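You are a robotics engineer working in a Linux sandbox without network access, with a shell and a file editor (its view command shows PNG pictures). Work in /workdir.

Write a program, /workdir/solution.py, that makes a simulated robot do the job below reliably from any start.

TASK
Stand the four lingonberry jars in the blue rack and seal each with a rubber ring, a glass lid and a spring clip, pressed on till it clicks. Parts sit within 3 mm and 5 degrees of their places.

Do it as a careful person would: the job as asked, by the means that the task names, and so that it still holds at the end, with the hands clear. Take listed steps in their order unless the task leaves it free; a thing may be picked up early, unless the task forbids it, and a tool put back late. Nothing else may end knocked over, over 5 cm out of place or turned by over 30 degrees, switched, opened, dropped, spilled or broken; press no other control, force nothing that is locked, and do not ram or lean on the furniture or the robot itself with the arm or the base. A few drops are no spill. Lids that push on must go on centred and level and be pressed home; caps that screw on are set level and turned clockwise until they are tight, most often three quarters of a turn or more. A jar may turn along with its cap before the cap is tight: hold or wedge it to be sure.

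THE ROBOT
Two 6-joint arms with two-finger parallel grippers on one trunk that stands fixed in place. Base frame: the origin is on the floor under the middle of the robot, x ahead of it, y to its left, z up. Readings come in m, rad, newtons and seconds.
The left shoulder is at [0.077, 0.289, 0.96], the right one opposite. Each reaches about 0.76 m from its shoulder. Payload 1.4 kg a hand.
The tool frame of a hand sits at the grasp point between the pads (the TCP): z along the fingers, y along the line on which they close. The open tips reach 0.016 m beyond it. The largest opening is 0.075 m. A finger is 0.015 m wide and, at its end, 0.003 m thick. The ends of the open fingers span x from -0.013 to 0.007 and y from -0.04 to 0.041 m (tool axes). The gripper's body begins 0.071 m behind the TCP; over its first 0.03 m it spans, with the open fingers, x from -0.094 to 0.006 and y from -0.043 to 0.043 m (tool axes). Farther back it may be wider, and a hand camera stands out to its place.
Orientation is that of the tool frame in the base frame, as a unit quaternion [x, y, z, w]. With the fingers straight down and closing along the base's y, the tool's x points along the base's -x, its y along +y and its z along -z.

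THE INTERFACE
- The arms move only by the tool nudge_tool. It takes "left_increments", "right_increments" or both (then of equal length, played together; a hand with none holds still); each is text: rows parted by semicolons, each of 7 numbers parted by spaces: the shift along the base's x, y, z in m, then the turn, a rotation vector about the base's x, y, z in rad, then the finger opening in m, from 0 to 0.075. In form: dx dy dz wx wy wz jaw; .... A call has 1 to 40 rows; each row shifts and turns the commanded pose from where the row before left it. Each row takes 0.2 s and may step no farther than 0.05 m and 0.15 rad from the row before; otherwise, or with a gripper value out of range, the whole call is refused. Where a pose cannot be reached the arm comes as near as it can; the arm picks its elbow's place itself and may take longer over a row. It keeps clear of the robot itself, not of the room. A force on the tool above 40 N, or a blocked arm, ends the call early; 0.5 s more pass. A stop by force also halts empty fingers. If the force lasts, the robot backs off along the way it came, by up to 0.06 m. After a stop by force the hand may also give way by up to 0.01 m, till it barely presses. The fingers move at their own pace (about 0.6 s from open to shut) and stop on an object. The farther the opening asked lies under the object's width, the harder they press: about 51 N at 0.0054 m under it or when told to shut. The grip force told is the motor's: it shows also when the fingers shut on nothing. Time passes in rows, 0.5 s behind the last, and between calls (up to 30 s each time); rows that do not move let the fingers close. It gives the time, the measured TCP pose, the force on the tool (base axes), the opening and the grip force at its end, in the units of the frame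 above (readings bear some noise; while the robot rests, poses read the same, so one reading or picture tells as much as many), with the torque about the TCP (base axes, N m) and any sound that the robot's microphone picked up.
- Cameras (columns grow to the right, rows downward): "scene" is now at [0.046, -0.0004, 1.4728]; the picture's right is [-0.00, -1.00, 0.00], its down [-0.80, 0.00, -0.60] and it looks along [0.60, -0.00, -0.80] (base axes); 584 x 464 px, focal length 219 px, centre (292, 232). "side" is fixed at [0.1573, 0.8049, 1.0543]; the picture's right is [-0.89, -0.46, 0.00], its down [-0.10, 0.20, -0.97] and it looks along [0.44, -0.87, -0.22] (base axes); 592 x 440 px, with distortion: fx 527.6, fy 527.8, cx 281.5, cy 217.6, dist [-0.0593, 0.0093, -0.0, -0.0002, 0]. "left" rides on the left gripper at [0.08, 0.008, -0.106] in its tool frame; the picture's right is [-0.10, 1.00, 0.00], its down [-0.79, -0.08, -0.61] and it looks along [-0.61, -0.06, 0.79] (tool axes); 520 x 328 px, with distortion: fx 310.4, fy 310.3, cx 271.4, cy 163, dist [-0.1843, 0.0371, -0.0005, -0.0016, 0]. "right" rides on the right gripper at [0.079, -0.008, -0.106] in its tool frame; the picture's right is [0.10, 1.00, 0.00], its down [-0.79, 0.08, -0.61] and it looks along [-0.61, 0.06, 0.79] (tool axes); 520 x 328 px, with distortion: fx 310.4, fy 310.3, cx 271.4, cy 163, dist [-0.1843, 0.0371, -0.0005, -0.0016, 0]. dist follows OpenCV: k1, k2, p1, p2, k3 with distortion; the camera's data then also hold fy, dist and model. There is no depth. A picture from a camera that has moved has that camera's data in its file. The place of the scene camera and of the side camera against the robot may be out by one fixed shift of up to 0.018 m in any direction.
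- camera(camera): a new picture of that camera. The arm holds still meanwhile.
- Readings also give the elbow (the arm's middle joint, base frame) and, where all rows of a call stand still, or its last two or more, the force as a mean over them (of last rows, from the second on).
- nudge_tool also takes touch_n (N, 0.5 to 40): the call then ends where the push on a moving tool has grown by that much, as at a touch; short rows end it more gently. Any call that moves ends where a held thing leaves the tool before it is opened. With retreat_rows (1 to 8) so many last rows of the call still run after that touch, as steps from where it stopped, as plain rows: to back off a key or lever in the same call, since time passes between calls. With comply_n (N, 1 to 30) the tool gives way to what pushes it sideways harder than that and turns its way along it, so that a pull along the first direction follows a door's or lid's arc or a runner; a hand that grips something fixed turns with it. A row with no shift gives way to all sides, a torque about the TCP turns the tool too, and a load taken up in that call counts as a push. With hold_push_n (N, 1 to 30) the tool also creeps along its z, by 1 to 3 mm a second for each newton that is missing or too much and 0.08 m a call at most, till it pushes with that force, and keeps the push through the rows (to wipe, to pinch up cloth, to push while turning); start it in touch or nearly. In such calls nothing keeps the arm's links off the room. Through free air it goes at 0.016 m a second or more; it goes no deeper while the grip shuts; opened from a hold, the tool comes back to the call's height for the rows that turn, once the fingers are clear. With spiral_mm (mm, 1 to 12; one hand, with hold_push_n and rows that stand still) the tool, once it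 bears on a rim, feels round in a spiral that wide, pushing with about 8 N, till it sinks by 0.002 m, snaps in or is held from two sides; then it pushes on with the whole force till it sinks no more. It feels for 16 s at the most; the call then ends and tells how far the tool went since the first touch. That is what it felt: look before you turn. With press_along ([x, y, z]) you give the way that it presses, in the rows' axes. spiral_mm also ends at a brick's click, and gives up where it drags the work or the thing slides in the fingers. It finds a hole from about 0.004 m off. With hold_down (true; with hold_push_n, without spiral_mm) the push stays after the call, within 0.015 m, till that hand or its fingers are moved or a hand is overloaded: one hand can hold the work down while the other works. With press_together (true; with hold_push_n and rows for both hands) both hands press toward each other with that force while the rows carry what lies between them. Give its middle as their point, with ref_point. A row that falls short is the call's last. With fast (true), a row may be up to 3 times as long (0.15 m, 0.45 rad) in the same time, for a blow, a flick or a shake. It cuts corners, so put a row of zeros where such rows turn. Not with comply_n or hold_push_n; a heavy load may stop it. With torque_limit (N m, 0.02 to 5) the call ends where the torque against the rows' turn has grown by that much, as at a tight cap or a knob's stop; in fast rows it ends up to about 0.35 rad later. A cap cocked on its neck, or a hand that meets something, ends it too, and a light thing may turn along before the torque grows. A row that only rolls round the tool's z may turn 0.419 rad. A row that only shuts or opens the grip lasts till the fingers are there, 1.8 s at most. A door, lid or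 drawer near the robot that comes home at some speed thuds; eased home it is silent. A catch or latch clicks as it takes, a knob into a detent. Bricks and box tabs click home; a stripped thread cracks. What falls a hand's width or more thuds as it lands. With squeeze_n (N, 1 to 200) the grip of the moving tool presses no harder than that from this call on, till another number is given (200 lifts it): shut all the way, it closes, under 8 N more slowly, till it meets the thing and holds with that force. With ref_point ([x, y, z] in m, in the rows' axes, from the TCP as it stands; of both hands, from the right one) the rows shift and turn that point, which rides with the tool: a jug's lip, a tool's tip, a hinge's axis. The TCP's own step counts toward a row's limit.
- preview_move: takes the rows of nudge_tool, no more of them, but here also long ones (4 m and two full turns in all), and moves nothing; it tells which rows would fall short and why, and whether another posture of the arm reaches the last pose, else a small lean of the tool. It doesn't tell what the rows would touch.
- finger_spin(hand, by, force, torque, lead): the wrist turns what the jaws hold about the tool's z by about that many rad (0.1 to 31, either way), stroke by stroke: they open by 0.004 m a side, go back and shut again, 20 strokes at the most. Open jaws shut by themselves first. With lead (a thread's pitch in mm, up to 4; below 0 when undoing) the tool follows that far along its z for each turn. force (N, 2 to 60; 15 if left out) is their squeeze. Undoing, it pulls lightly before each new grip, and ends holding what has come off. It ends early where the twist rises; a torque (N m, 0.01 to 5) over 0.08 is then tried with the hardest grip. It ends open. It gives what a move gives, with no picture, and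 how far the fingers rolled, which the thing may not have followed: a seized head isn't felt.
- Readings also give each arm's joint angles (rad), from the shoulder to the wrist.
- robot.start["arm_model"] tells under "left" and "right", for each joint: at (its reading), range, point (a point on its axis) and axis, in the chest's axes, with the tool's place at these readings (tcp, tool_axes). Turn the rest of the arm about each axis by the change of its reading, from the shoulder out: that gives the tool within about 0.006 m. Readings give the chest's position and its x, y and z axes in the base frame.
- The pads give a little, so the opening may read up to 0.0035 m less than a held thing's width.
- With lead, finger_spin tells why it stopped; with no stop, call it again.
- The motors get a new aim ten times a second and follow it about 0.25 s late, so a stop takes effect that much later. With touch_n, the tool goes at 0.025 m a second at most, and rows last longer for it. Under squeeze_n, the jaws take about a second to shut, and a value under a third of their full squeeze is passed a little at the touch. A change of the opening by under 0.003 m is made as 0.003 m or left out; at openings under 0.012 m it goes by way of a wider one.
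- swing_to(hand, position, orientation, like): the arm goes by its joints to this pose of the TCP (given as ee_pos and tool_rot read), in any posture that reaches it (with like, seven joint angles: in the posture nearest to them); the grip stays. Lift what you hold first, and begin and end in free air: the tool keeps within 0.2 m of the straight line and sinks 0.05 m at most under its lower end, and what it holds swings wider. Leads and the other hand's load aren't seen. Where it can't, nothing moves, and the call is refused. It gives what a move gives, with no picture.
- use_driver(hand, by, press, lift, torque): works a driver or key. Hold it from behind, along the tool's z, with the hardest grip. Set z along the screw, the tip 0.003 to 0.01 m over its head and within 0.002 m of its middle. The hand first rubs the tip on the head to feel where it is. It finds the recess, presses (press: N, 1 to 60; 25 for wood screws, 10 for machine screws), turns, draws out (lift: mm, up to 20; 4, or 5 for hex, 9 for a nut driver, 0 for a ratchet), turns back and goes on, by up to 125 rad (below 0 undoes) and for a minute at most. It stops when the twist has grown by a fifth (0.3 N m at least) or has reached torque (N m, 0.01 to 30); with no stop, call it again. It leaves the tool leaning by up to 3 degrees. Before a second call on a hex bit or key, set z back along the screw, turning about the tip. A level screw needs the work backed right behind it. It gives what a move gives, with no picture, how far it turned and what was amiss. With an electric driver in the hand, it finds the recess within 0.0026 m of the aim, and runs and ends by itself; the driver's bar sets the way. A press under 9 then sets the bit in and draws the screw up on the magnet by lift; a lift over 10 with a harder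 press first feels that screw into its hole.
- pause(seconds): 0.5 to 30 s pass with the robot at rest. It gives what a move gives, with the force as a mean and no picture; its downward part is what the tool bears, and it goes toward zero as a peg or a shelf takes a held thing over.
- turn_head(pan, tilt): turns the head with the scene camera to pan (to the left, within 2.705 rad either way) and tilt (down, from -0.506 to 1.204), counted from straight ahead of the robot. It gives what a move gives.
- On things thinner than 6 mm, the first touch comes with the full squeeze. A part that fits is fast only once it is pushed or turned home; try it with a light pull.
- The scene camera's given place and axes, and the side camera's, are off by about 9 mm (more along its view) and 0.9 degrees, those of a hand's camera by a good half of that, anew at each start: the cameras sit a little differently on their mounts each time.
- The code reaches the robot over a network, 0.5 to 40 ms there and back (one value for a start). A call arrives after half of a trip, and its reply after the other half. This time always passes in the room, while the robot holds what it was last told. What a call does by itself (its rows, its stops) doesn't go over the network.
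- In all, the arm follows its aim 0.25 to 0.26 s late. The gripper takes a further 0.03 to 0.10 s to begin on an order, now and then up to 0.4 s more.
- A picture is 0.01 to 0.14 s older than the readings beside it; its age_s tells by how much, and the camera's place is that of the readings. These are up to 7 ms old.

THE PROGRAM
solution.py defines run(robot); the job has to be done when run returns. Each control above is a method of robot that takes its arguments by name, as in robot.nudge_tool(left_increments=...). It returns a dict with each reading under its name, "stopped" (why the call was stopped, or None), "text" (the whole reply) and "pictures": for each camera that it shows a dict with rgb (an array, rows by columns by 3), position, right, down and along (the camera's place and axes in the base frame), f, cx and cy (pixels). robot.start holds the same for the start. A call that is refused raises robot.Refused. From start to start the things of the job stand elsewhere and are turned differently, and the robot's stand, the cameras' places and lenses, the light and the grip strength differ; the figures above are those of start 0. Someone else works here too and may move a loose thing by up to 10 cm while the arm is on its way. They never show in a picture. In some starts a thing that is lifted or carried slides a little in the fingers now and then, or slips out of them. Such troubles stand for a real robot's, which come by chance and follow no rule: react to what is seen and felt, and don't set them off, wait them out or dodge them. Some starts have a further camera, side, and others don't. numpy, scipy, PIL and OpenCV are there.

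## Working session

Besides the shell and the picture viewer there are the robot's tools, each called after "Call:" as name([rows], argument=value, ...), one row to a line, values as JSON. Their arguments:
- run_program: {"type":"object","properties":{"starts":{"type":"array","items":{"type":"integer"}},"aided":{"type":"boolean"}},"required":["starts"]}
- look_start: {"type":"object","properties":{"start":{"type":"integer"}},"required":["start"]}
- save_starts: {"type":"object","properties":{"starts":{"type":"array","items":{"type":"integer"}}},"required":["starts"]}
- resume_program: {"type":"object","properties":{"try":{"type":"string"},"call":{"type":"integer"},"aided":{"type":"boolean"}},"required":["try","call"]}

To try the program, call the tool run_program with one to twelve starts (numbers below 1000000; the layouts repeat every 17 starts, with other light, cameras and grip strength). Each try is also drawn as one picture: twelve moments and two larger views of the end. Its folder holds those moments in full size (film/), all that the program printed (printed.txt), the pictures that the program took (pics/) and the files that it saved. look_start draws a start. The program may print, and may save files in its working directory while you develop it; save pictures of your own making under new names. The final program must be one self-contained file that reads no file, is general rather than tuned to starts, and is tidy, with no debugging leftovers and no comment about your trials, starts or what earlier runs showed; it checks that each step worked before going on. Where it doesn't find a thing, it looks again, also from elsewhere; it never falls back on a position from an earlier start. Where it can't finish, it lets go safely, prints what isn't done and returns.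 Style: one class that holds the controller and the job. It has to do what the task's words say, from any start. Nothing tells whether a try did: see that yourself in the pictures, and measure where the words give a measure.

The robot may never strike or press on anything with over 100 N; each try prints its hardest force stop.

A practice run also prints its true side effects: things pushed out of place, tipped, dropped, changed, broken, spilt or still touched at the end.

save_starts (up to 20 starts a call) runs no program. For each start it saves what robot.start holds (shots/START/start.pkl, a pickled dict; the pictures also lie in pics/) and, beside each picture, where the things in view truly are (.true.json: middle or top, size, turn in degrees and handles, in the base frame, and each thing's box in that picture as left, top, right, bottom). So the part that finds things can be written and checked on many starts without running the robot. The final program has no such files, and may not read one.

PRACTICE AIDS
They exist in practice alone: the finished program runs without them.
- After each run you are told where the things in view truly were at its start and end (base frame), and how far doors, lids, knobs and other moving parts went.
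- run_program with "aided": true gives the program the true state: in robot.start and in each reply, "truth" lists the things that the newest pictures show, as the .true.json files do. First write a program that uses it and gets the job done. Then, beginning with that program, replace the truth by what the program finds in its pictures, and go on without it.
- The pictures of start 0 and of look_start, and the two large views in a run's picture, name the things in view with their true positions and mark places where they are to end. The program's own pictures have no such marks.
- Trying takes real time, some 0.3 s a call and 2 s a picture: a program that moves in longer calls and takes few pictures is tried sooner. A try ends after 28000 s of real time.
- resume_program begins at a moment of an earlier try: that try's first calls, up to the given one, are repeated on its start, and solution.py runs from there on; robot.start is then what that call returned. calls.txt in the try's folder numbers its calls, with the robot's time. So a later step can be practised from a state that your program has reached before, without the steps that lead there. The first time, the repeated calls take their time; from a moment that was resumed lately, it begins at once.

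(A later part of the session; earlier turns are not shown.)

View /workdir/v/a.png

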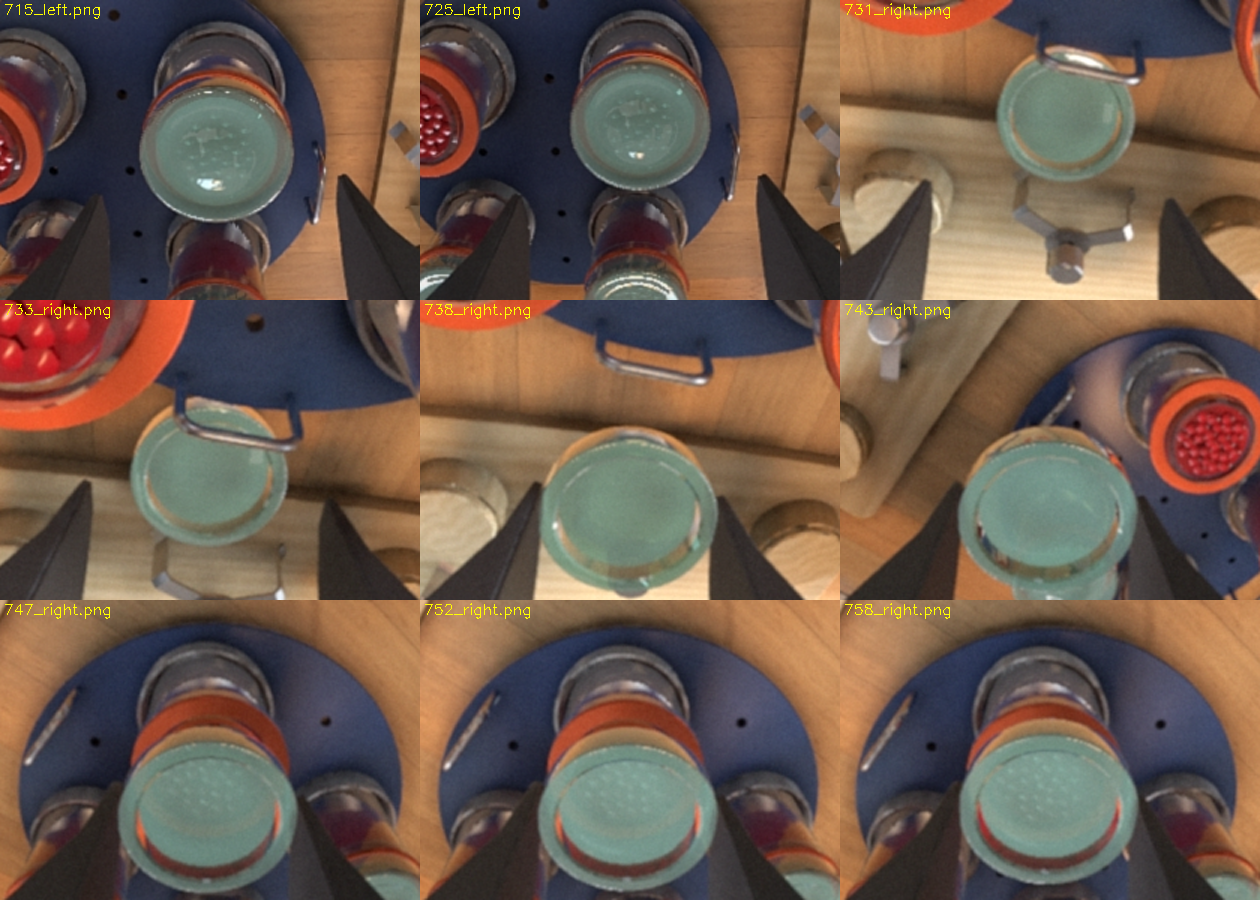

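```bash
cd /workdir
cat src/d_plan.py; sed -n '/^def hoop/,/^def ring_outline/p' src/a_base.py | head -70
```

```text
    # ------------------------------------------------------------ planning

    def pose_cost(self, arm, position, frame, obstacles, opening):
        """How awkward a tool pose is: near the arm's limits, near other things, or near the card behind the rack."""
        slack = min(self.slack(arm, position, frame), self.slack(arm, position + UP * 0.035, frame))
        if slack < 0:
            return np.inf
        cramp = max(0.02 - self.room(arm, position, frame, obstacles, opening), 0)
        tips = position + np.vstack([points[5:8] for points in finger_points(opening)]) @ frame.T
        body = position + HAND @ frame.T
        behind = np.max(body[:, 0] - 0.2 * (body[:, 2] - TABLE)) - max(self.rack.position[0] + 0.14, position[0] + 0.03)
        return (2 * max(1 - slack / 0.2, 0) ** 2 + (cramp / 0.01) ** 2 + 100 * max(cramp - 0.018, 0) / 0.01
                + (max(TABLE - 0.004 - tips[:, 2].min(), 0) / 0.002) ** 2 + (max(behind, 0) / 0.03) ** 2)

    def best_yaw(self, arm, place, pose_at, obstacles, opening, dislike=lambda yaw: 0):
        """The least cost of the pose `pose_at(yaw)` near this place, and its yaw."""
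        best = (np.inf, 0.0)
        if apart(place, shoulder(arm.side)) < 0.72:
            for offset in sorted(np.arange(-120, 121, 15) * DEG, key=abs):
                yaw = bearing(arm.side, place) + offset
                cost = 0.5 * offset ** 2 + dislike(yaw)
                if cost < best[0]:
                    best = min(best, (cost + self.pose_cost(arm, *pose_at(yaw), obstacles, opening), yaw))
        return best

    def take_pose(self, thing, yaw, lean, side):
        """The grasp on a part. A ring that is stuck on its peg is taken as it will hang once it has been loosened."""
        position, frame = thing.position, thing.frame
        if is_stuck(thing):
            position, frame = hanging(peg_of(thing), -side * across(yaw))
        return grasp_pose(PARTS[thing.kind].tips, position, frame[:, 2], yaw, lean, side)

    def take_options(self, arm, thing):
        """For each way to hold a part, the cost and the yaw of the best grasp. Yaws already tried cost more."""
        if is_lying(thing):
            return [(self.lying_grasp(arm, thing)[0], 0.0)] * len(LEANS)

        def dislike(yaw, side):
            cost = sum(max(np.cos(2 * (yaw - old)), 0) for old in thing.tried)
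            if side and not is_level(thing.frame) and not is_stuck(thing):
                below_top = 1 + side * across(yaw) @ unit(flat(thing.frame[:, 2]))
                cost += 8 * below_top ** 2 + 100 * (below_top > 0.55)
            return cost

        obstacles = self.obstacles(thing, *self.beneath(thing))
        return [self.best_yaw(arm, thing.position, lambda yaw: self.take_pose(thing, yaw, lean, side), obstacles,
                              PARTS[thing.kind].approach, lambda yaw: dislike(yaw, side))
                for side, lean in product(PARTS[thing.kind].sides, LEANS)]

    def beneath(self, thing):
        return [other for other in self.fitted() if apart(other.position, thing.position) < 0.03]

    def in_the_way(self, kind, well):
        return [thing for thing in self.loose(kind) if apart(middle_of(thing), self.seat(well, kind)) < 0.06]

    def put_options(self, arm, kind, well):
        part, seat = PARTS[kind], self.seat(well, kind)
        obstacles = self.obstacles(*well.stack, *self.in_the_way(kind, well))
        return [self.best_yaw(arm, seat, lambda yaw: grasp_pose(part.tips, seat, UP, yaw, lean, side), obstacles,
                              part.approach)
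                for side, lean in product(part.sides, LEANS)]

    def best_move(self, arm, thing, well, takes, puts):
        blocked = any(other is not thing for other in self.in_the_way(thing.kind, well))
        moves = [Record(arm=arm, thing=thing, well=well, yaw=take[1], lean=lean, side=side,
                        cost=min(take[0] + put[0] + ((lean - 8 * DEG) / (20 * DEG)) ** 2 + 1e4 * blocked, 1e4))
                 for take, put, (side, lean) in zip(takes, puts, product(PARTS[thing.kind].sides, LEANS))]
        return min(moves, key=lambda move: move.cost)

    def next_move(self, kind, wells):
        """Shares the loose parts of a kind out among these wells, and gives the move that should come first."""
        things = sorted(self.loose(kind), key=lambda thing: 0.05 * len(thing.tried) - thing.score
                        - self.on_rack(thing.position))[:len(wells)]
        puts = [[self.put_options(arm, kind, well) for arm in self.arms] for well in wells]
        moves = []
        for thing in things:
            takes = [self.take_options(arm, thing) for arm in self.arms]
            moves.append([min((self.best_move(arm, thing, well, *options)
                               for arm, *options in zip(self.arms, takes, put)), key=lambda move: move.cost)
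                          for well, put in zip(wells, puts)])
        shares = [[row[i] for row, i in zip(moves, order)] for order in permutations(range(len(wells)), len(things))]
        share = min(shares, key=lambda share: sum(move.cost for move in share))
        return min((move for move in share if move.cost < AWKWARD), default=None,
                   key=lambda move: 2 * move.arm.parked + 0.3 * move.cost + 0.4 * len(move.thing.tried)
                   + 5 * is_lying(move.thing) - 8 * apart(self.seat(move.well, kind), shoulder(move.arm.side)))

    def lying_grasp(self, arm, jar):
        """The cost and the pose of the best grasp across the flange of a jar that lies on its side. As the jar swings
        up, the flange creeps toward the fingertips and the jar's foot, so it is taken as deep as the table allows."""
        axis, obstacles, best = jar.frame[:, 2], self.obstacles(jar), (np.inf, None)
        options = [((lean / (25 * DEG)) ** 2 + (roll / (15 * DEG)) ** 2 + (skew / (8 * DEG)) ** 2,
                    turn(axis * roll) @ hand_frame(np.arctan2(axis[1], axis[0]) + way + skew, lean))
                   for way in (0, np.pi) for skew in np.array([-16, -8, 0, 8, 16]) * DEG
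                   for lean in np.arange(-30, 46, 7.5) * DEG for roll in np.arange(-30, 31, 6) * DEG]
        for cost, frame in sorted(options, key=lambda option: option[0]):
            if cost < best[0]:
                position = top_of(jar) - flat(axis) * 0.004 - frame @ PIVOT
                lowest = tips_height(position, frame) - abs(frame[2, 1]) * OPEN / 2
                shallow = max(top_of(jar)[2] - 0.026 - lowest, 0) / -frame[2, 2]
                pose = position - frame[:, 2] * shallow, frame
                cost += (shallow / 0.005) ** 2 + self.pose_cost(arm, *pose, obstacles, OPEN)
                best = min(best, (cost, pose), key=lambda option: option[0])
        return best

    def free_place(self, arm):
        """The cost, place and yaw for standing the load on the table within easy reach. The table is known to be even
        where the load or a jar has been; other places may lie across a board's edge, and cost more."""
        origin, obstacles = middle_of(arm.load.thing), self.obstacles()
        nearer = [origin + turn(UP * bearing(arm.side, origin)) @ (-back, aside, 0)
                  for back, aside in product(np.arange(0, 0.25, 0.04), (-0.08, -0.04, 0, 0.04, 0.08))]
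        options = [(np.inf, None, 0.0)]
        for place, doubt in [(place, 0) for place in [origin] + self.vacated] + [
                (place, 3 + 5 * apart(place, origin)) for place in nearer
                if min(origin[0], 0.38) <= place[0] <= origin[0] and abs(place[1]) <= max(abs(origin[1]), 0.45)]:
            if np.all(np.linalg.norm(obstacles[:, :2] - place[:2], axis=1) - obstacles[:, 2] > 0.04):
                place = flat(place) + UP * BOARD
                cost, yaw = self.put_cost(arm, place, obstacles)
                too_far = max(apart(place, shoulder(arm.side)) - 0.5, 0)
                options.append((cost + doubt + (too_far / 0.05) ** 2, place, yaw))
        return min(options, key=lambda option: option[0])

    def pinch_pose(self, arms, place, tips, along, obstacles):
        """The best arm and pose for a pinch across something round, as nearly as may be along this direction."""
        options = []
        for arm, lean in product(arms, LEANS):
            cost, yaw = self.best_yaw(arm, place, lambda yaw: grasp_pose(tips, place, UP, yaw, lean), obstacles, OPEN,
                                      lambda yaw: 8 * (1 - (across(yaw) @ along) ** 2))
            options.append((cost + (lean / (20 * DEG)) ** 2 + arm.parked, arm, *grasp_pose(tips, place, UP, yaw, lean)))
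        cost, arm, position, frame = min(options, key=lambda option: option[0])
        if cost > AWKWARD:
            raise RuntimeError("there is no good way to pinch the ring")
        return arm, position, frame

    def put_pose(self, arm, seat, yaw):
        """The tool pose that holds the load level on this seat."""
        frame = turn(UP * yaw) @ FINGERS_DOWN @ tilt_to(-arm.load.frame[:, 2]).T
        return seat - frame @ arm.load.position, frame

    def put_cost(self, arm, seat, obstacles):
        """The least cost of holding the load level on this seat, and the yaw for it."""
        opening = PARTS[arm.load.thing.kind].approach
        return self.best_yaw(arm, seat, lambda yaw: self.put_pose(arm, seat, yaw), obstacles, opening)
def hoop(eye, radius, height, spacing=0.004):
    round_ = circle(int(2 * np.pi * radius / spacing) + 8)
    return radius * round_ + UP * height, np.cross(UP, round_) * np.sign(eye[2] - height)


def redness(colours):
    return np.log((colours[..., 0] + 12) / (colours[..., 1] + 12))


def greenness(colours):
    return -redness(colours)


# Drums are (radius, bottom, top) in their part's frame. A clip's leg is a strip along a profile of (radius, 0, height).
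FRUIT, HEAP = MM * np.array([(24.4, 4.9, 54.2), (18.2, 54.2, 67.2)])
FLANGE, GLASS = MM * np.array([(29.0, 60.0, 63.1), (26.4, 1.3, 60.0)])
RING, RING_HOLE = MM * np.array([28.85, 0.6, 2.6]), 0.0225
LID = MM * np.array([27.8, 1.0, 11.3])
KNOB, HUB = MM * np.array([(7.6, 32.2, 44.1), (11.0, 26.5, 27.5)])
LEG, LEG_SIDE = MM * np.array([(11.0, 0, 25.8), (28.1, 0, 25.8), (30.8, 0, 23.0), (30.1, 0, 2.9), (33.9, 0, 0)]), 0.0046
CLIP_YAWS = np.arange(0, 120, 10) * DEG

# The convex pieces of each part, for what it hides.
PIECES = {"jar": [BODY["jar"]], "lid": [BODY["lid"]],
          "ring": [cylinder(0.0035, 0, 0.003, 6) + spot for spot in circle(40, WALL)],
          "clip": [cylinder(0.0115, 0.026, 0.045)]
          + [np.vstack([piece - Y * 0.005, piece + Y * 0.005]) @ turn(UP * yaw * DEG)
             for piece in (LEG[:2], LEG[1:]) for yaw in (0, 120, 240)]}


def only(keep, curve):
    return curve[0][keep], curve[1][keep]


def jar_outline(eye):
    """From above, the glass and the fruit's top. From the side, where the glass hardly shows, the fruit alone.
    In between, glare hides the colour of the fruit's top, and its sides show instead."""
    slope = (eye[2] - HEAP[2]) / (np.hypot(*eye[:2]) + 1e-9)
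    fruit, heap = drum(eye, *FRUIT, spacing=0.003), drum(eye, *HEAP, spacing=0.003)
    if slope > 0.4:
        body = (unless_behind(eye, hoop(eye, FRUIT[0], FRUIT[2], 0.003), HEAP) if slope > 0.7
                else only(fruit[1][:, 2] != 0, fruit))
        return [(*unless_behind(eye, drum(eye, *FLANGE), FRUIT, HEAP), None, 0.05),
                (*unless_behind(eye, drum(eye, *GLASS), FLANGE), None, 0.05),
                (*body, redness, 0.06), (*hoop(eye, HEAP[0], HEAP[2], 0.003), redness if slope > 0.9 else None, 0.06)]
    beside_heap = np.abs(fruit[0] @ unit(np.cross(UP, eye))) > HEAP[0]
    base = hoop(eye, GLASS[0], GLASS[1], 0.0015)
    base_shows = (base[0] @ flat(eye) > 0.3 * GLASS[0] * np.hypot(*eye[:2])) & (eye[2] < -0.15 * np.hypot(*eye[:2]))
    return [(*only(beside_heap | (fruit[0][:, 2] < FRUIT[2] - 1e-4), fruit), redness, 0.06),
            (*unless_behind(eye, only(heap[0][:, 2] > HEAP[1] + 1e-4, heap), FRUIT), redness, 0.06),
            (*only(base_shows, base), None, 0.12)]


def held_jar_outline(eye):
    """One outline for all the ways in which a jar may hang in the hand, so that their fits can be compared."""
    def open_topped(radius, bottom, top):
        curve = drum(eye, radius, bottom, top, spacing=0.003)
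        return only(curve[0][:, 2] < top - 1e-4, curve)

    if eye[2] - HEAP[2] < -0.2 * np.hypot(*eye[:2]):
        return jar_outline(eye)
    heap, flange = drum(eye, *HEAP, spacing=0.003), hoop(eye, FLANGE[0], FLANGE[2])
    return [(*unless_behind(eye, open_topped(*GLASS), FLANGE), None, 0.05), (*open_topped(*FRUIT), None, 0.06),
            (*only(heap[1][:, 2] != 0, heap), redness, 0.06), (*hoop(eye, HEAP[0], HEAP[2], 0.003), None, 0.06),
            (*only(flange[0] @ flat(eye) > 0, flange), None, 0.05)]


def lid_outline(eye):
    return [(*hoop(eye, LID[0], LID[2], 0.003), greenness, 0.05),
            (*unless_behind(eye, drum(eye, LID[0], 0, LID[1]), (LID[0], 0.003, LID[2])), None, 0.05)]
```

```bash
cd /workdir && md5sum solution.py old/final_v3.py job.py && wc -l solution.py && cat ends.py && python3 ends.py 081 && ls v/
```

```text
440437b3242d929e0b60ced0844941aa  solution.py
440437b3242d929e0b60ced0844941aa  old/final_v3.py
440437b3242d929e0b60ced0844941aa  job.py
2039 solution.py
"""montage of the last hand picture of each try: ends.py RUNPREFIX"""
import sys,glob,cv2,numpy as np,os
I=[]
for d in sum((sorted(glob.glob(f'runs/{p}_start*')) for p in sys.argv[1:]),[]):
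    F=[f for f in sorted(glob.glob(d+'/pics/*.png'),key=lambda f:int(os.path.basename(f).split('_')[0])) if 'left' in f or 'right' in f]
    im=cv2.resize(cv2.imread(F[-1]),None,fx=.85,fy=.85,interpolation=cv2.INTER_AREA); t=d[5:]
    cv2.putText(im,t,(3,14),0,.5,(0,0,0),3); cv2.putText(im,t,(3,14),0,.5,(0,255,255),1); I.append(im)
I+=[I[0]*0]*(-len(I)%3)
cv2.imwrite('v/a.png',np.vstack([np.hstack(I[i:i+3]) for i in range(0,len(I),3)]))
a.png
b.png
c.png
d.png
jar.png
lid.png
ring.png
```

View /workdir/v/a.png

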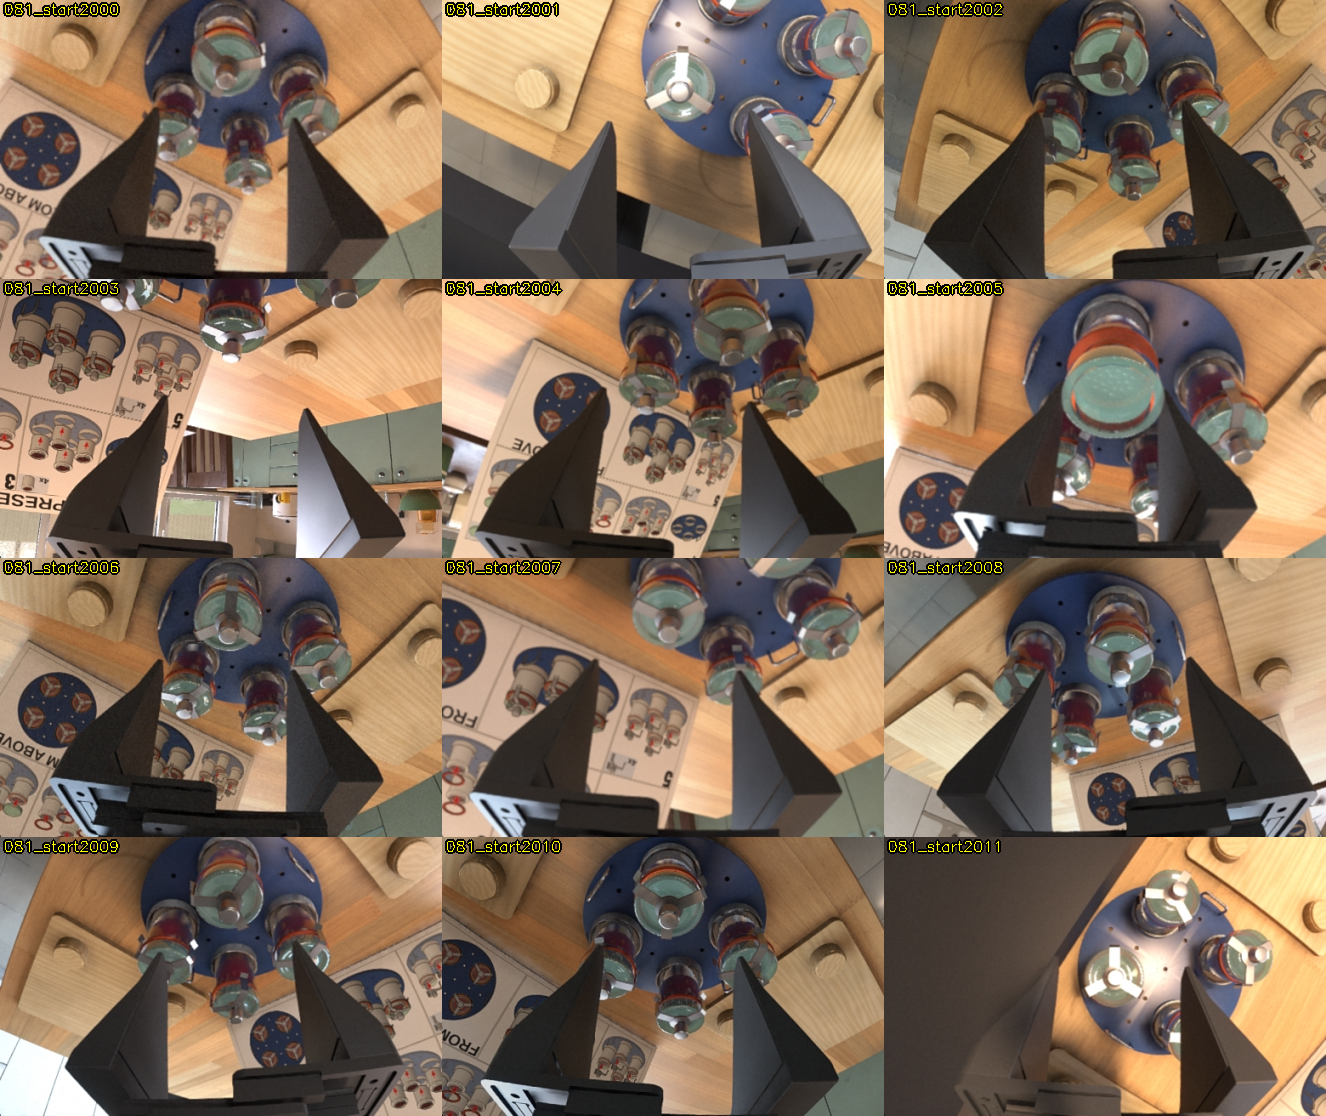

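```bash
cd /workdir && sed -n 1,420p solution.py
```

```text
"""Stands four jars in a rack and seals each with a rubber ring, a glass lid and a spring clip."""
from contextlib import suppress
from itertools import permutations, product
from types import SimpleNamespace as Record

import cv2
import numpy as np
from scipy.spatial.transform import Rotation

X, Y, UP = np.eye(3)
FINGERS_DOWN = np.diag([-1.0, 1.0, -1.0])
DEG = np.pi / 180
MM = 0.001

# The arm: link lengths, joint ranges, and the joints' dead bands (rad) and stiffness (N m per rad).
UPPER_ARM, FOREARM, FOREARM_BEND, WRIST = 0.264, np.hypot(0.245, 0.06), np.arctan2(0.06, 0.245), 0.074
WRIST_TO_TCP = np.array([0.044, 0.0, 0.1663])
JOINT_LOW = np.array([-2.5, -1.53, 0.04, -1.53, 0.04, -2.05])
JOINT_HIGH = np.array([2.5, 2.05, 3.05, 1.53, 3.1, 2.05])
DEAD_BAND = np.array([0.005, 0.016, -0.012, 0.011, 0.009, 0.007])
STIFFNESS = np.array([80.0, 80.0, 80.0, 10.0, 10.0, 10.0])
FADE = (1.7, 1.5, 1.3, 1.15, 1.0, 0.85, 0.7)

# The hand in its tool frame. A finger's outline is (x, thickness, z), round from the back of the pad.
OPEN = 0.075
FINGER = MM * np.array([(-35.9, 0, -30), (-29.2, 0, -20), (-22.4, 0, -10), (-16, 0, 0), (-9.4, 0, 8), (-1.9, 0, 16),
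                        (9, 0, 16), (9, 2.7, 16), (9, 4.7, 5), (9, 6.2, -5), (9, 8.8, -15), (9, 13.2, -25),
                        (9, 17.3, -35), (9, 21.4, -45)])
FINGER_ROOT = MM * np.array([(-63, 0, -38), (-94, 0, -50), (-94, 22, -68), (9, 22, -68), (9, 0, -68)])
PAD, PAD_END, PIVOT = MM * np.array([(2.5, 0.0, 9.0), (4.0, 0.0, 13.0), (-2.0, 0.0, -7.0)])
LEANS = np.arange(-40, 56, 5) * DEG
PALM = MM * np.array([(x, y, -68) for x in (-100, 6) for y in (-64, 64)])
HAND = MM * np.array([(x, y, z) for x in (-94, -60, -27, 6) for y in (-55, -18, 18, 55) for z in (-71, -101)]
                     + [(88 + x, y, -117 + z) for x in (-20, 0, 20) for y in (-22, 0, 22) for z in (-20, 0, 20)]
                     + [(x, 0, -125) for x in (20, 45)])
BASE_FRONT, BASE_TOP = 0.170, 0.890

# Heights in the base frame, and the rack.
TABLE, BOARD, ON_PUCK, PLATE = 0.740, 0.750, 0.766, 0.746
PLATE_RADIUS, WELL_OFFSET, RIM_OUTER, RIM_INNER, RIM_HEIGHT = 0.110, 0.050, 0.0317, 0.0278, 0.014

# The table within the arms' reach, as a grid of places to be searched.
SPOTS = np.array([[(x, y, BOARD) for y in np.arange(-0.7, 0.71, 0.02)] for x in np.arange(0.2, 0.73, 0.02)])

# The parts in the order in which they go on. Heights count from a part's underside.
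#   seat: where the underside lies in the finished rack
#   top, tips: the height of its most telling outline, and of the fingertips that hold it
#   hover, caught: this far over its seat it is clear of what lies below; if it stops this high it has met something
#   approach, widths, force: the hand's opening before the grip and in a good one, and the squeeze
#   sides, rolls: where it is gripped (0: across its middle), and by how many degrees it may roll between the pads
#   sure, shown: the least score that shows it somewhere on the table, and the least one that shows it in its place
PARTS = {"jar": Record(seat=0.7475, top=0.061, tips=0.047, hover=0.028, caught=0.0065, approach=OPEN,
                       widths=(0.054, 0.062), sides=(0,), rolls=(-14, -7, 0, 7, 14), force=25, sure=0.5, shown=0.38),
         "ring": Record(seat=0.812, top=0.002, tips=-0.005, hover=0.024, caught=0.0, approach=0.018,
                        widths=(0.002, 0.011), sides=(-1, 1), rolls=(-14, 0, 14), force=200, sure=0.62, shown=0.7),
         "lid": Record(seat=0.8145, top=0.011, tips=-0.001, hover=0.02, caught=0.005, approach=OPEN,
                       widths=(0.053, 0.059), sides=(0,), rolls=(0,), force=20, sure=0.62, shown=0.55),
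         "clip": Record(seat=0.8045, top=0.026, tips=0.030, hover=0.036, caught=0.0105, approach=0.05,
                        widths=(0.01, 0.018), sides=(0,), rolls=(0,), force=15, sure=0.54, shown=0.46)}
NECK_TOP = 0.8205

# How far the rack may be expected to shift and turn from a guessed pose.
UPRIGHT = [0.01, 0.01, 0.0005, 0.003, 0.003, 0.1]

# A move that costs more than this is not made.
AWKWARD = 60

# A ring: the radius of its wall's middle, the opening that just pinches it, and how it hangs when it is off its seat.
WALL, RING_PINCH, HANG_SHIFT, HANG = 0.025, 0.0568, 0.009, 31 * DEG


# ---------------------------------------------------------------- geometry

def turn(vector):
    """The rotation matrix of a rotation vector."""
    return cv2.Rodrigues(np.asarray(vector, float))[0]


def turn_between(first, second):
    """The rotation vector, in base axes, that takes one orientation to another."""
    return cv2.Rodrigues(second @ first.T)[0].ravel()


def yaw_of(frame):
    return turn_between(np.eye(3), frame)[2]


def from_quaternion(quaternion):
    return Rotation.from_quat(quaternion).as_matrix()


def unit(vectors):
    return vectors / (np.linalg.norm(vectors, axis=-1, keepdims=True) + 1e-12)


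def flat(vector):
    return np.array([vector[0], vector[1], 0.0])


def apart(first, second):
    """The horizontal distance between two points."""
    return np.hypot(first[0] - second[0], first[1] - second[1])


def angle_between(first, second):
    return np.arccos(np.clip(first @ second, -1, 1))


def tilt_to(axis):
    """The smallest rotation that takes the vertical to this axis."""
    return turn(unit(np.cross(UP, axis)) * angle_between(UP, axis))


def circle(count, radius=1.0, height=0.0):
    angles = np.arange(count) * 2 * np.pi / count
    return np.stack([radius * np.cos(angles), radius * np.sin(angles), np.full(count, height)], 1)


def hand_frame(yaw, lean):
    """Fingers down, leaning by `lean` toward the direction `yaw`, with the camera behind them."""
    return turn(UP * yaw) @ turn(-Y * lean) @ FINGERS_DOWN


def across(yaw):
    """The direction in which the fingers close at this yaw."""
    return np.array([-np.sin(yaw), np.cos(yaw), 0.0])


def grasp_pose(tips, position, axis, yaw, lean, side=0):
    """The tool pose that holds a part with its axis through the middle of the pads or, with a side, by its wall there.
    A wall that slopes across the fingers is met half way."""
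    hand, pad = hand_frame(yaw, lean), PAD_END if side else PAD
    tilt = tilt_to(unit(axis - 0.5 * abs(side) * (axis @ across(yaw)) * across(yaw)))
    height = tips + np.max((pad - FINGER[5:7]) @ hand[2])
    return position + side * WALL * tilt_to(axis) @ across(yaw) + tilt @ (UP * height - hand @ pad), tilt @ hand


def tips_height(position, frame):
    return position[2] + np.min(FINGER[5:7] @ frame[2])


def solve(residual, x, spread, scale, rounds=2):
    """Robust Gauss-Newton fit of x, which is expected within `spread` of zero."""
    for _ in range(rounds):
        errors = residual(x)
        slopes = np.stack([(residual(x + 0.01 * step) - errors) / 0.01 for step in np.diag(spread)], 1)
        weights = 1 / (scale ** 2 + errors ** 2)
        normal = slopes.T @ (slopes * weights[:, None]) + np.eye(len(x))
        x = x - spread * np.linalg.solve(normal, slopes.T @ (weights * errors) + x / spread)
    return x


# ---------------------------------------------------------------- kinematics (side: +1 left, -1 right)

def shoulder(side):
    return np.array([0.06, 0.3 * side, 0.96])


def bearing(side, point):
    offset = point - shoulder(side)
    return np.arctan2(offset[1], offset[0])


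def chain(side, q):
    """The places of shoulder, elbow, wrist and hand, and the tool's orientation."""
    slope = q[1] + q[2] - np.pi / 2
    pitch = slope + q[3] - np.pi / 2
    swing = turn(UP * -side * q[0])
    links = [(0.02, 0, 0), (UPPER_ARM * np.sin(q[1]), 0, UPPER_ARM * np.cos(q[1])),
             (FOREARM * np.cos(FOREARM_BEND - slope), 0, FOREARM * np.sin(FOREARM_BEND - slope)),
             (-WRIST * np.sin(pitch), 0, -WRIST * np.cos(pitch))]
    frame = swing @ turn(Y * pitch) @ turn(X * side * (q[4] - np.pi / 2)) @ turn(UP * side * q[5]) @ FINGERS_DOWN
    return shoulder(side) + np.cumsum(links, 0) @ swing.T, frame


def forward(side, q):
    places, frame = chain(side, q)
    return places[3] + frame @ WRIST_TO_TCP, frame


def inverse(side, position, frame):
    """The joint angles for a tool pose, and how much farther the elbow could stretch."""
    hand = position - frame @ WRIST_TO_TCP - shoulder(side)
    swing = np.arctan2(hand[1], hand[0])
    local = turn(UP * -swing) @ frame @ FINGERS_DOWN
    pitch = np.arctan2(local[0, 2], local[2, 2])
    out = np.hypot(hand[0], hand[1]) + WRIST * np.sin(pitch) - 0.02
    high = hand[2] + WRIST * np.cos(pitch)
    span = np.hypot(out, high)
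    cosine = (span ** 2 + UPPER_ARM ** 2 - FOREARM ** 2) / (2 * span * UPPER_ARM)
    upper = np.arctan2(high, out) + np.arccos(np.clip(cosine, -1, 1))
    slope = FOREARM_BEND - np.arctan2(high - UPPER_ARM * np.sin(upper), out - UPPER_ARM * np.cos(upper))
    q = [-side * swing, np.pi / 2 - upper, slope + upper, np.pi / 2 + pitch - slope,
         np.pi / 2 - side * np.arcsin(np.clip(local[1, 2], -1, 1)), side * np.arctan2(local[1, 0], local[1, 1])]
    return np.array(q), UPPER_ARM + FOREARM - span


def weight_torques(side, q):
    """Roughly what each joint bears of the arm's own weight, in units of 10 N m."""
    places, frame = chain(side, q)
    swing = turn(UP * -side * q[0])
    pitch = q[1] + q[2] + q[3] - np.pi
    axes = np.array([UP, *[swing[:, 1]] * 3, side * swing @ turn(Y * pitch)[:, 0], -side * frame[:, 2]])
    centres = np.array([places[:2].mean(0), places[1:3].mean(0), places[3], places[3] + 0.06 * frame[:, 2]])
    borne = np.array([1.3, 1.0, 0.45, 0.9]) * (np.arange(6)[:, None] <= np.array([1, 2, 3, 5]))
    levers = borne @ centres - borne.sum(1)[:, None] * places[[0, 0, 1, 2, 3, 3]]
    return 0.981 * (levers[:, 0] * axes[:, 1] - levers[:, 1] * axes[:, 0])


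def joint_errors(side, q, flaws):
    """How far the links lie from the motors' readings. flaws: six offsets, six compliances, the base's shift."""
    return flaws[:6] + flaws[6:12] * weight_torques(side, q)


def true_pose(side, q, flaws):
    position, frame = forward(side, q + joint_errors(side, q, flaws))
    return position + flaws[12:], frame


def pad_moves(side, q):
    """How the middle of the pads moves with each joint."""
    places = [position + frame @ PAD for position, frame in (forward(side, q + step) for step in 1e-4 * np.eye(7, 6))]
    return (np.array(places[:6]) - places[6]) / 1e-4


def dither(side, q):
    """A joint step that breaks every joint's friction while the pads nearly stay where they are."""
    moves = pad_moves(side, q)
    step = DEAD_BAND.copy()
    step[1] += 0.035 * max(np.linalg.norm(moves[0]) - 0.3, 0)
    step[4] *= -np.sign(moves[0] @ moves[4])
    step[3] *= -np.sign(moves[3] @ (step[1:3] @ moves[1:3]))
    return step


# ---------------------------------------------------------------- pictures

def make_view(picture):
    return Record(rgb=np.asarray(picture["rgb"], np.float32), origin=np.array(picture["position"], float),
                  axes=np.array([picture["right"], picture["down"], picture["along"]], float).T,
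                  focal=np.array([picture["f"], picture.get("fy", picture["f"])]),
                  centre=np.array([picture["cx"], picture["cy"]], float),
                  lens=np.array(picture.get("dist", np.zeros(5)), float),
                  hidden=np.zeros(np.shape(picture["rgb"])[:2], np.uint8))


def changed(record, **fields):
    return Record(**{**vars(record), **fields})


def project(view, points):
    local = (points - view.origin) @ view.axes
    x, y = np.moveaxis(local[..., :2] / np.maximum(local[..., 2:], 0.01), -1, 0)
    k1, k2, p1, p2, k3 = view.lens
    r2 = np.minimum(x * x + y * y, 2.5)
    radial = 1 + r2 * (k1 + r2 * (k2 + r2 * k3))
    bent = [x * radial + 2 * p1 * x * y + p2 * (r2 + 2 * x * x), y * radial + p1 * (r2 + 2 * y * y) + 2 * p2 * x * y]
    return np.stack(bent, -1) * view.focal + view.centre


def on_level(view, pixels, height):
    """Where the rays through these pixels meet a horizontal plane."""
    pixels = np.asarray(pixels, float)
    plain = cv2.undistortPointsIter(((pixels - view.centre) / view.focal).reshape(-1, 1, 2), np.eye(3), view.lens,
                                    None, None, (cv2.TERM_CRITERIA_COUNT, 20, 0)).reshape(pixels.shape)
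    rays = np.concatenate([plain, np.ones_like(plain[..., :1])], -1) @ view.axes.T
    return view.origin + rays * (height - view.origin[2]) / np.minimum(rays[..., 2:], -0.01)


def sample(image, pixels):
    grid = np.clip(pixels, -9, 9999).reshape(-1, pixels.shape[-2], 2).astype(np.float32)
    values = cv2.remap(image, grid, None, cv2.INTER_LINEAR, borderMode=cv2.BORDER_REPLICATE)
    return values.reshape(pixels.shape[:-1] + image.shape[2:])


def in_sight(view, pixels):
    rows, columns = view.hidden.shape
    inside = (pixels.min(-1) > 3) & (pixels[..., 0] < columns - 4) & (pixels[..., 1] < rows - 4)
    return inside & (sample(view.hidden, pixels) == 0)


def paint(mask, view, points):
    """Fills the outline of a convex body."""
    pixels = np.clip(project(view, points), -4000, 4000).round().astype(np.int32)
    cv2.fillConvexPoly(mask, cv2.convexHull(pixels), 255)


def find_edges(view, pixels, normals, reach, tone):
    """Looks along each normal for the place where `tone` falls most (without one: where the colour changes most).
    Gives how far along it lies, and how strong it is."""
    steps = np.arange(-reach - 4, reach + 4.1, 0.5)
    across = normals[:, ::-1] * (-1, 1)
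    lines = pixels[:, None] + normals[:, None] * steps[:, None]
    colours = sum(sample(view.rgb, lines + across[:, None] * shift) for shift in (-1, 0, 1)) / 3
    if tone is None:
        levels = np.log(colours + 15)
        falls = np.linalg.norm(levels[:, 5:-11] - levels[:, 11:-5], axis=2)
    else:
        levels = tone(colours)
        falls = levels[:, 4:-12] - levels[:, 12:-4]
    each = np.arange(len(pixels))
    best = np.argmax(falls * (1 - 0.3 * (steps[8:-8] / reach) ** 2), 1)
    near = best[:, None] + np.arange(4, 13)
    change = unit(colours[each, best + 4] - colours[each, best + 12])
    slopes = np.einsum("ntc,nc->nt", colours[each[:, None], near - 1] - colours[each[:, None], near + 1], change)
    weights = np.maximum(slopes - 0.5 * slopes.max(1, keepdims=True), 0) + 1e-9
    offsets = (weights * steps[near]).sum(1) / weights.sum(1)
    return offsets, falls[each, best] * in_sight(view, pixels + normals * offsets[:, None])


def trace(view, outline, position, frame, reach):
    """Finds a body's edges near where they should be. `outline(eye)` gives, in the body's own frame, curves as
    (points, tangents, tone, least strength); a curve runs anticlockwise round its inside as the eye sees it."""
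    found = []
    for points, tangents, tone, least in outline((view.origin - position) @ frame):
        pixels = project(view, position + points @ frame.T)
        along = unit(project(view, position + (points + 1e-4 * unit(tangents)) @ frame.T) - pixels)
        normals = along[:, ::-1] * (-1, 1)
        seen = in_sight(view, pixels) if len(points) else np.zeros(0, bool)
        if seen.any():
            offsets, strength = find_edges(view, pixels[seen], normals[seen], reach, tone)
            found.append((points[seen], pixels[seen] + normals[seen] * offsets[:, None], normals[seen], offsets,
                          strength > least))
    if not found:
        return Record(points=np.zeros((0, 3)), pixels=np.zeros((0, 2)), normals=np.zeros((0, 2)), seen=0, hits=0)
    points, pixels, normals, offsets, good = (np.concatenate(column) for column in zip(*found))
    return Record(points=points[good], pixels=pixels[good], normals=normals[good], seen=len(good),
                  hits=np.sum(good & (np.abs(offsets) < 1.2)))


def align(views, outline, position, frame, spread, reaches):
    """Moves a body from a guessed pose till its outline lies on the edges in the pictures. `spread` is how far it may
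    be expected to shift and turn. Gives the pose, the count of outline points in sight, and the share that fit."""
    x = np.zeros(6)
    for reach in reaches:
        traces = [trace(view, outline, position + x[:3], turn(x[3:]) @ frame, reach) for view in views]

        def residual(x):
            moved = turn(x[3:]) @ frame
            return np.concatenate([((project(view, position + x[:3] + edges.points @ moved.T) - edges.pixels)
                                    * edges.normals).sum(1) for view, edges in zip(views, traces)])

        x = solve(residual, x, np.asarray(spread, float), max(reach / 4, 0.6))
    position, frame = position + x[:3], turn(x[3:]) @ frame
    traces = [trace(view, outline, position, frame, 2) for view in views]
    seen = sum(edges.seen for edges in traces)
    return Record(position=position, frame=frame, seen=seen, fit=sum(edges.hits for edges in traces) / max(seen, 1))


def blobs(mask, least):
    """The pixels of each patch in a mask that has at least this area, largest first."""
    _, labels, stats, _ = cv2.connectedComponentsWithStats(mask.astype(np.uint8))
    order = [i for i in np.argsort(-stats[:, 4]) if i and stats[i, 4] >= least]
    return [np.argwhere(labels == i)[:, ::-1] for i in order]


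def darkness(colours):
    return -np.log(colours.max(-1) + 15)


def blueness(colours):
    return np.log((colours[..., 2] + 12) / (colours[..., 0] + 12))


# ---------------------------------------------------------------- outlines

def finger_outline(opening):
    pieces = [(a + (b - a) * share, b - a) for a, b in zip(FINGER, FINGER[1:]) for share in (0.15, 0.38, 0.62, 0.85)]
    points, tangents = (np.array(column) for column in zip(*pieces))
    curves = [((points + Y * opening / 2) * (1, side, 1), -side * tangents * (1, side, 1), darkness, 0.3)
              for side in (-1, 1)]
    return lambda eye: curves


def finger_points(opening):
    return [(np.vstack([FINGER, FINGER_ROOT]) + Y * opening / 2) * (1, side, 1) for side in (-1, 1)]


def well_places():
    return [WELL_OFFSET * np.array([x, y, 0.0]) for x in (-1, 1) for y in (-1, 1)]


def plate_outline(eye):
    round_ = circle(90)
    far = (PLATE_RADIUS * round_ - eye)[:, :2] * round_[:, :2] @ (1, 1) > 0
    points = PLATE_RADIUS * round_ + UP * np.where(far, 0, TABLE - PLATE)[:, None]
    return [(points, np.cross(UP, round_), blueness, 0.25)]


def rack_outline(eye, tone=None):
    """The plate's far edge and both sides of each rim, from the middle of the plate's top."""
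    round_ = circle(90)
    round_ = round_[(PLATE_RADIUS * round_ - eye)[:, :2] * round_[:, :2] @ (1, 1) > 0]
    curves = [(PLATE_RADIUS * round_, np.cross(UP, round_), tone, 0.15)]
    round_ = circle(36)
    for radius, sense in ((RIM_OUTER, -1), (RIM_INNER, 1)):
        points = np.vstack([well + radius * round_ for well in well_places()])
        outward = np.tile(round_, (4, 1))
        raised = sense * ((points - eye) * outward).sum(1) < 0
        curves.append((points + UP * RIM_HEIGHT * raised[:, None], sense * np.cross(UP, outward), tone, 0.15))
    return curves


def cylinder(radius, bottom, top, count=12):
    return np.vstack([circle(count, radius, bottom), circle(count, radius, top)])


# Each part's bulk in its own frame, whose origin is the middle of its underside.
BODY = {"jar": cylinder(0.029, 0, 0.073), "ring": cylinder(0.029, 0, 0.004), "lid": cylinder(0.028, 0, 0.013),
        "clip": cylinder(0.036, 0, 0.045)}


def drum(eye, radius, bottom, top, creases=False, spacing=0.004):
    """Points and tangents on an upright cylinder's silhouette, and on its near rims if `creases`."""
    round_ = circle(int(2 * np.pi * radius / spacing) + 8)
    side_seen = round_ @ eye > radius
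    points, tangents, outward = [], [], []
    for height, sense in ((bottom, -1), (top, 1)):
        end_seen = sense * (eye[2] - height) > 0
        keep = (side_seen | end_seen) if creases else (side_seen != end_seen)
```

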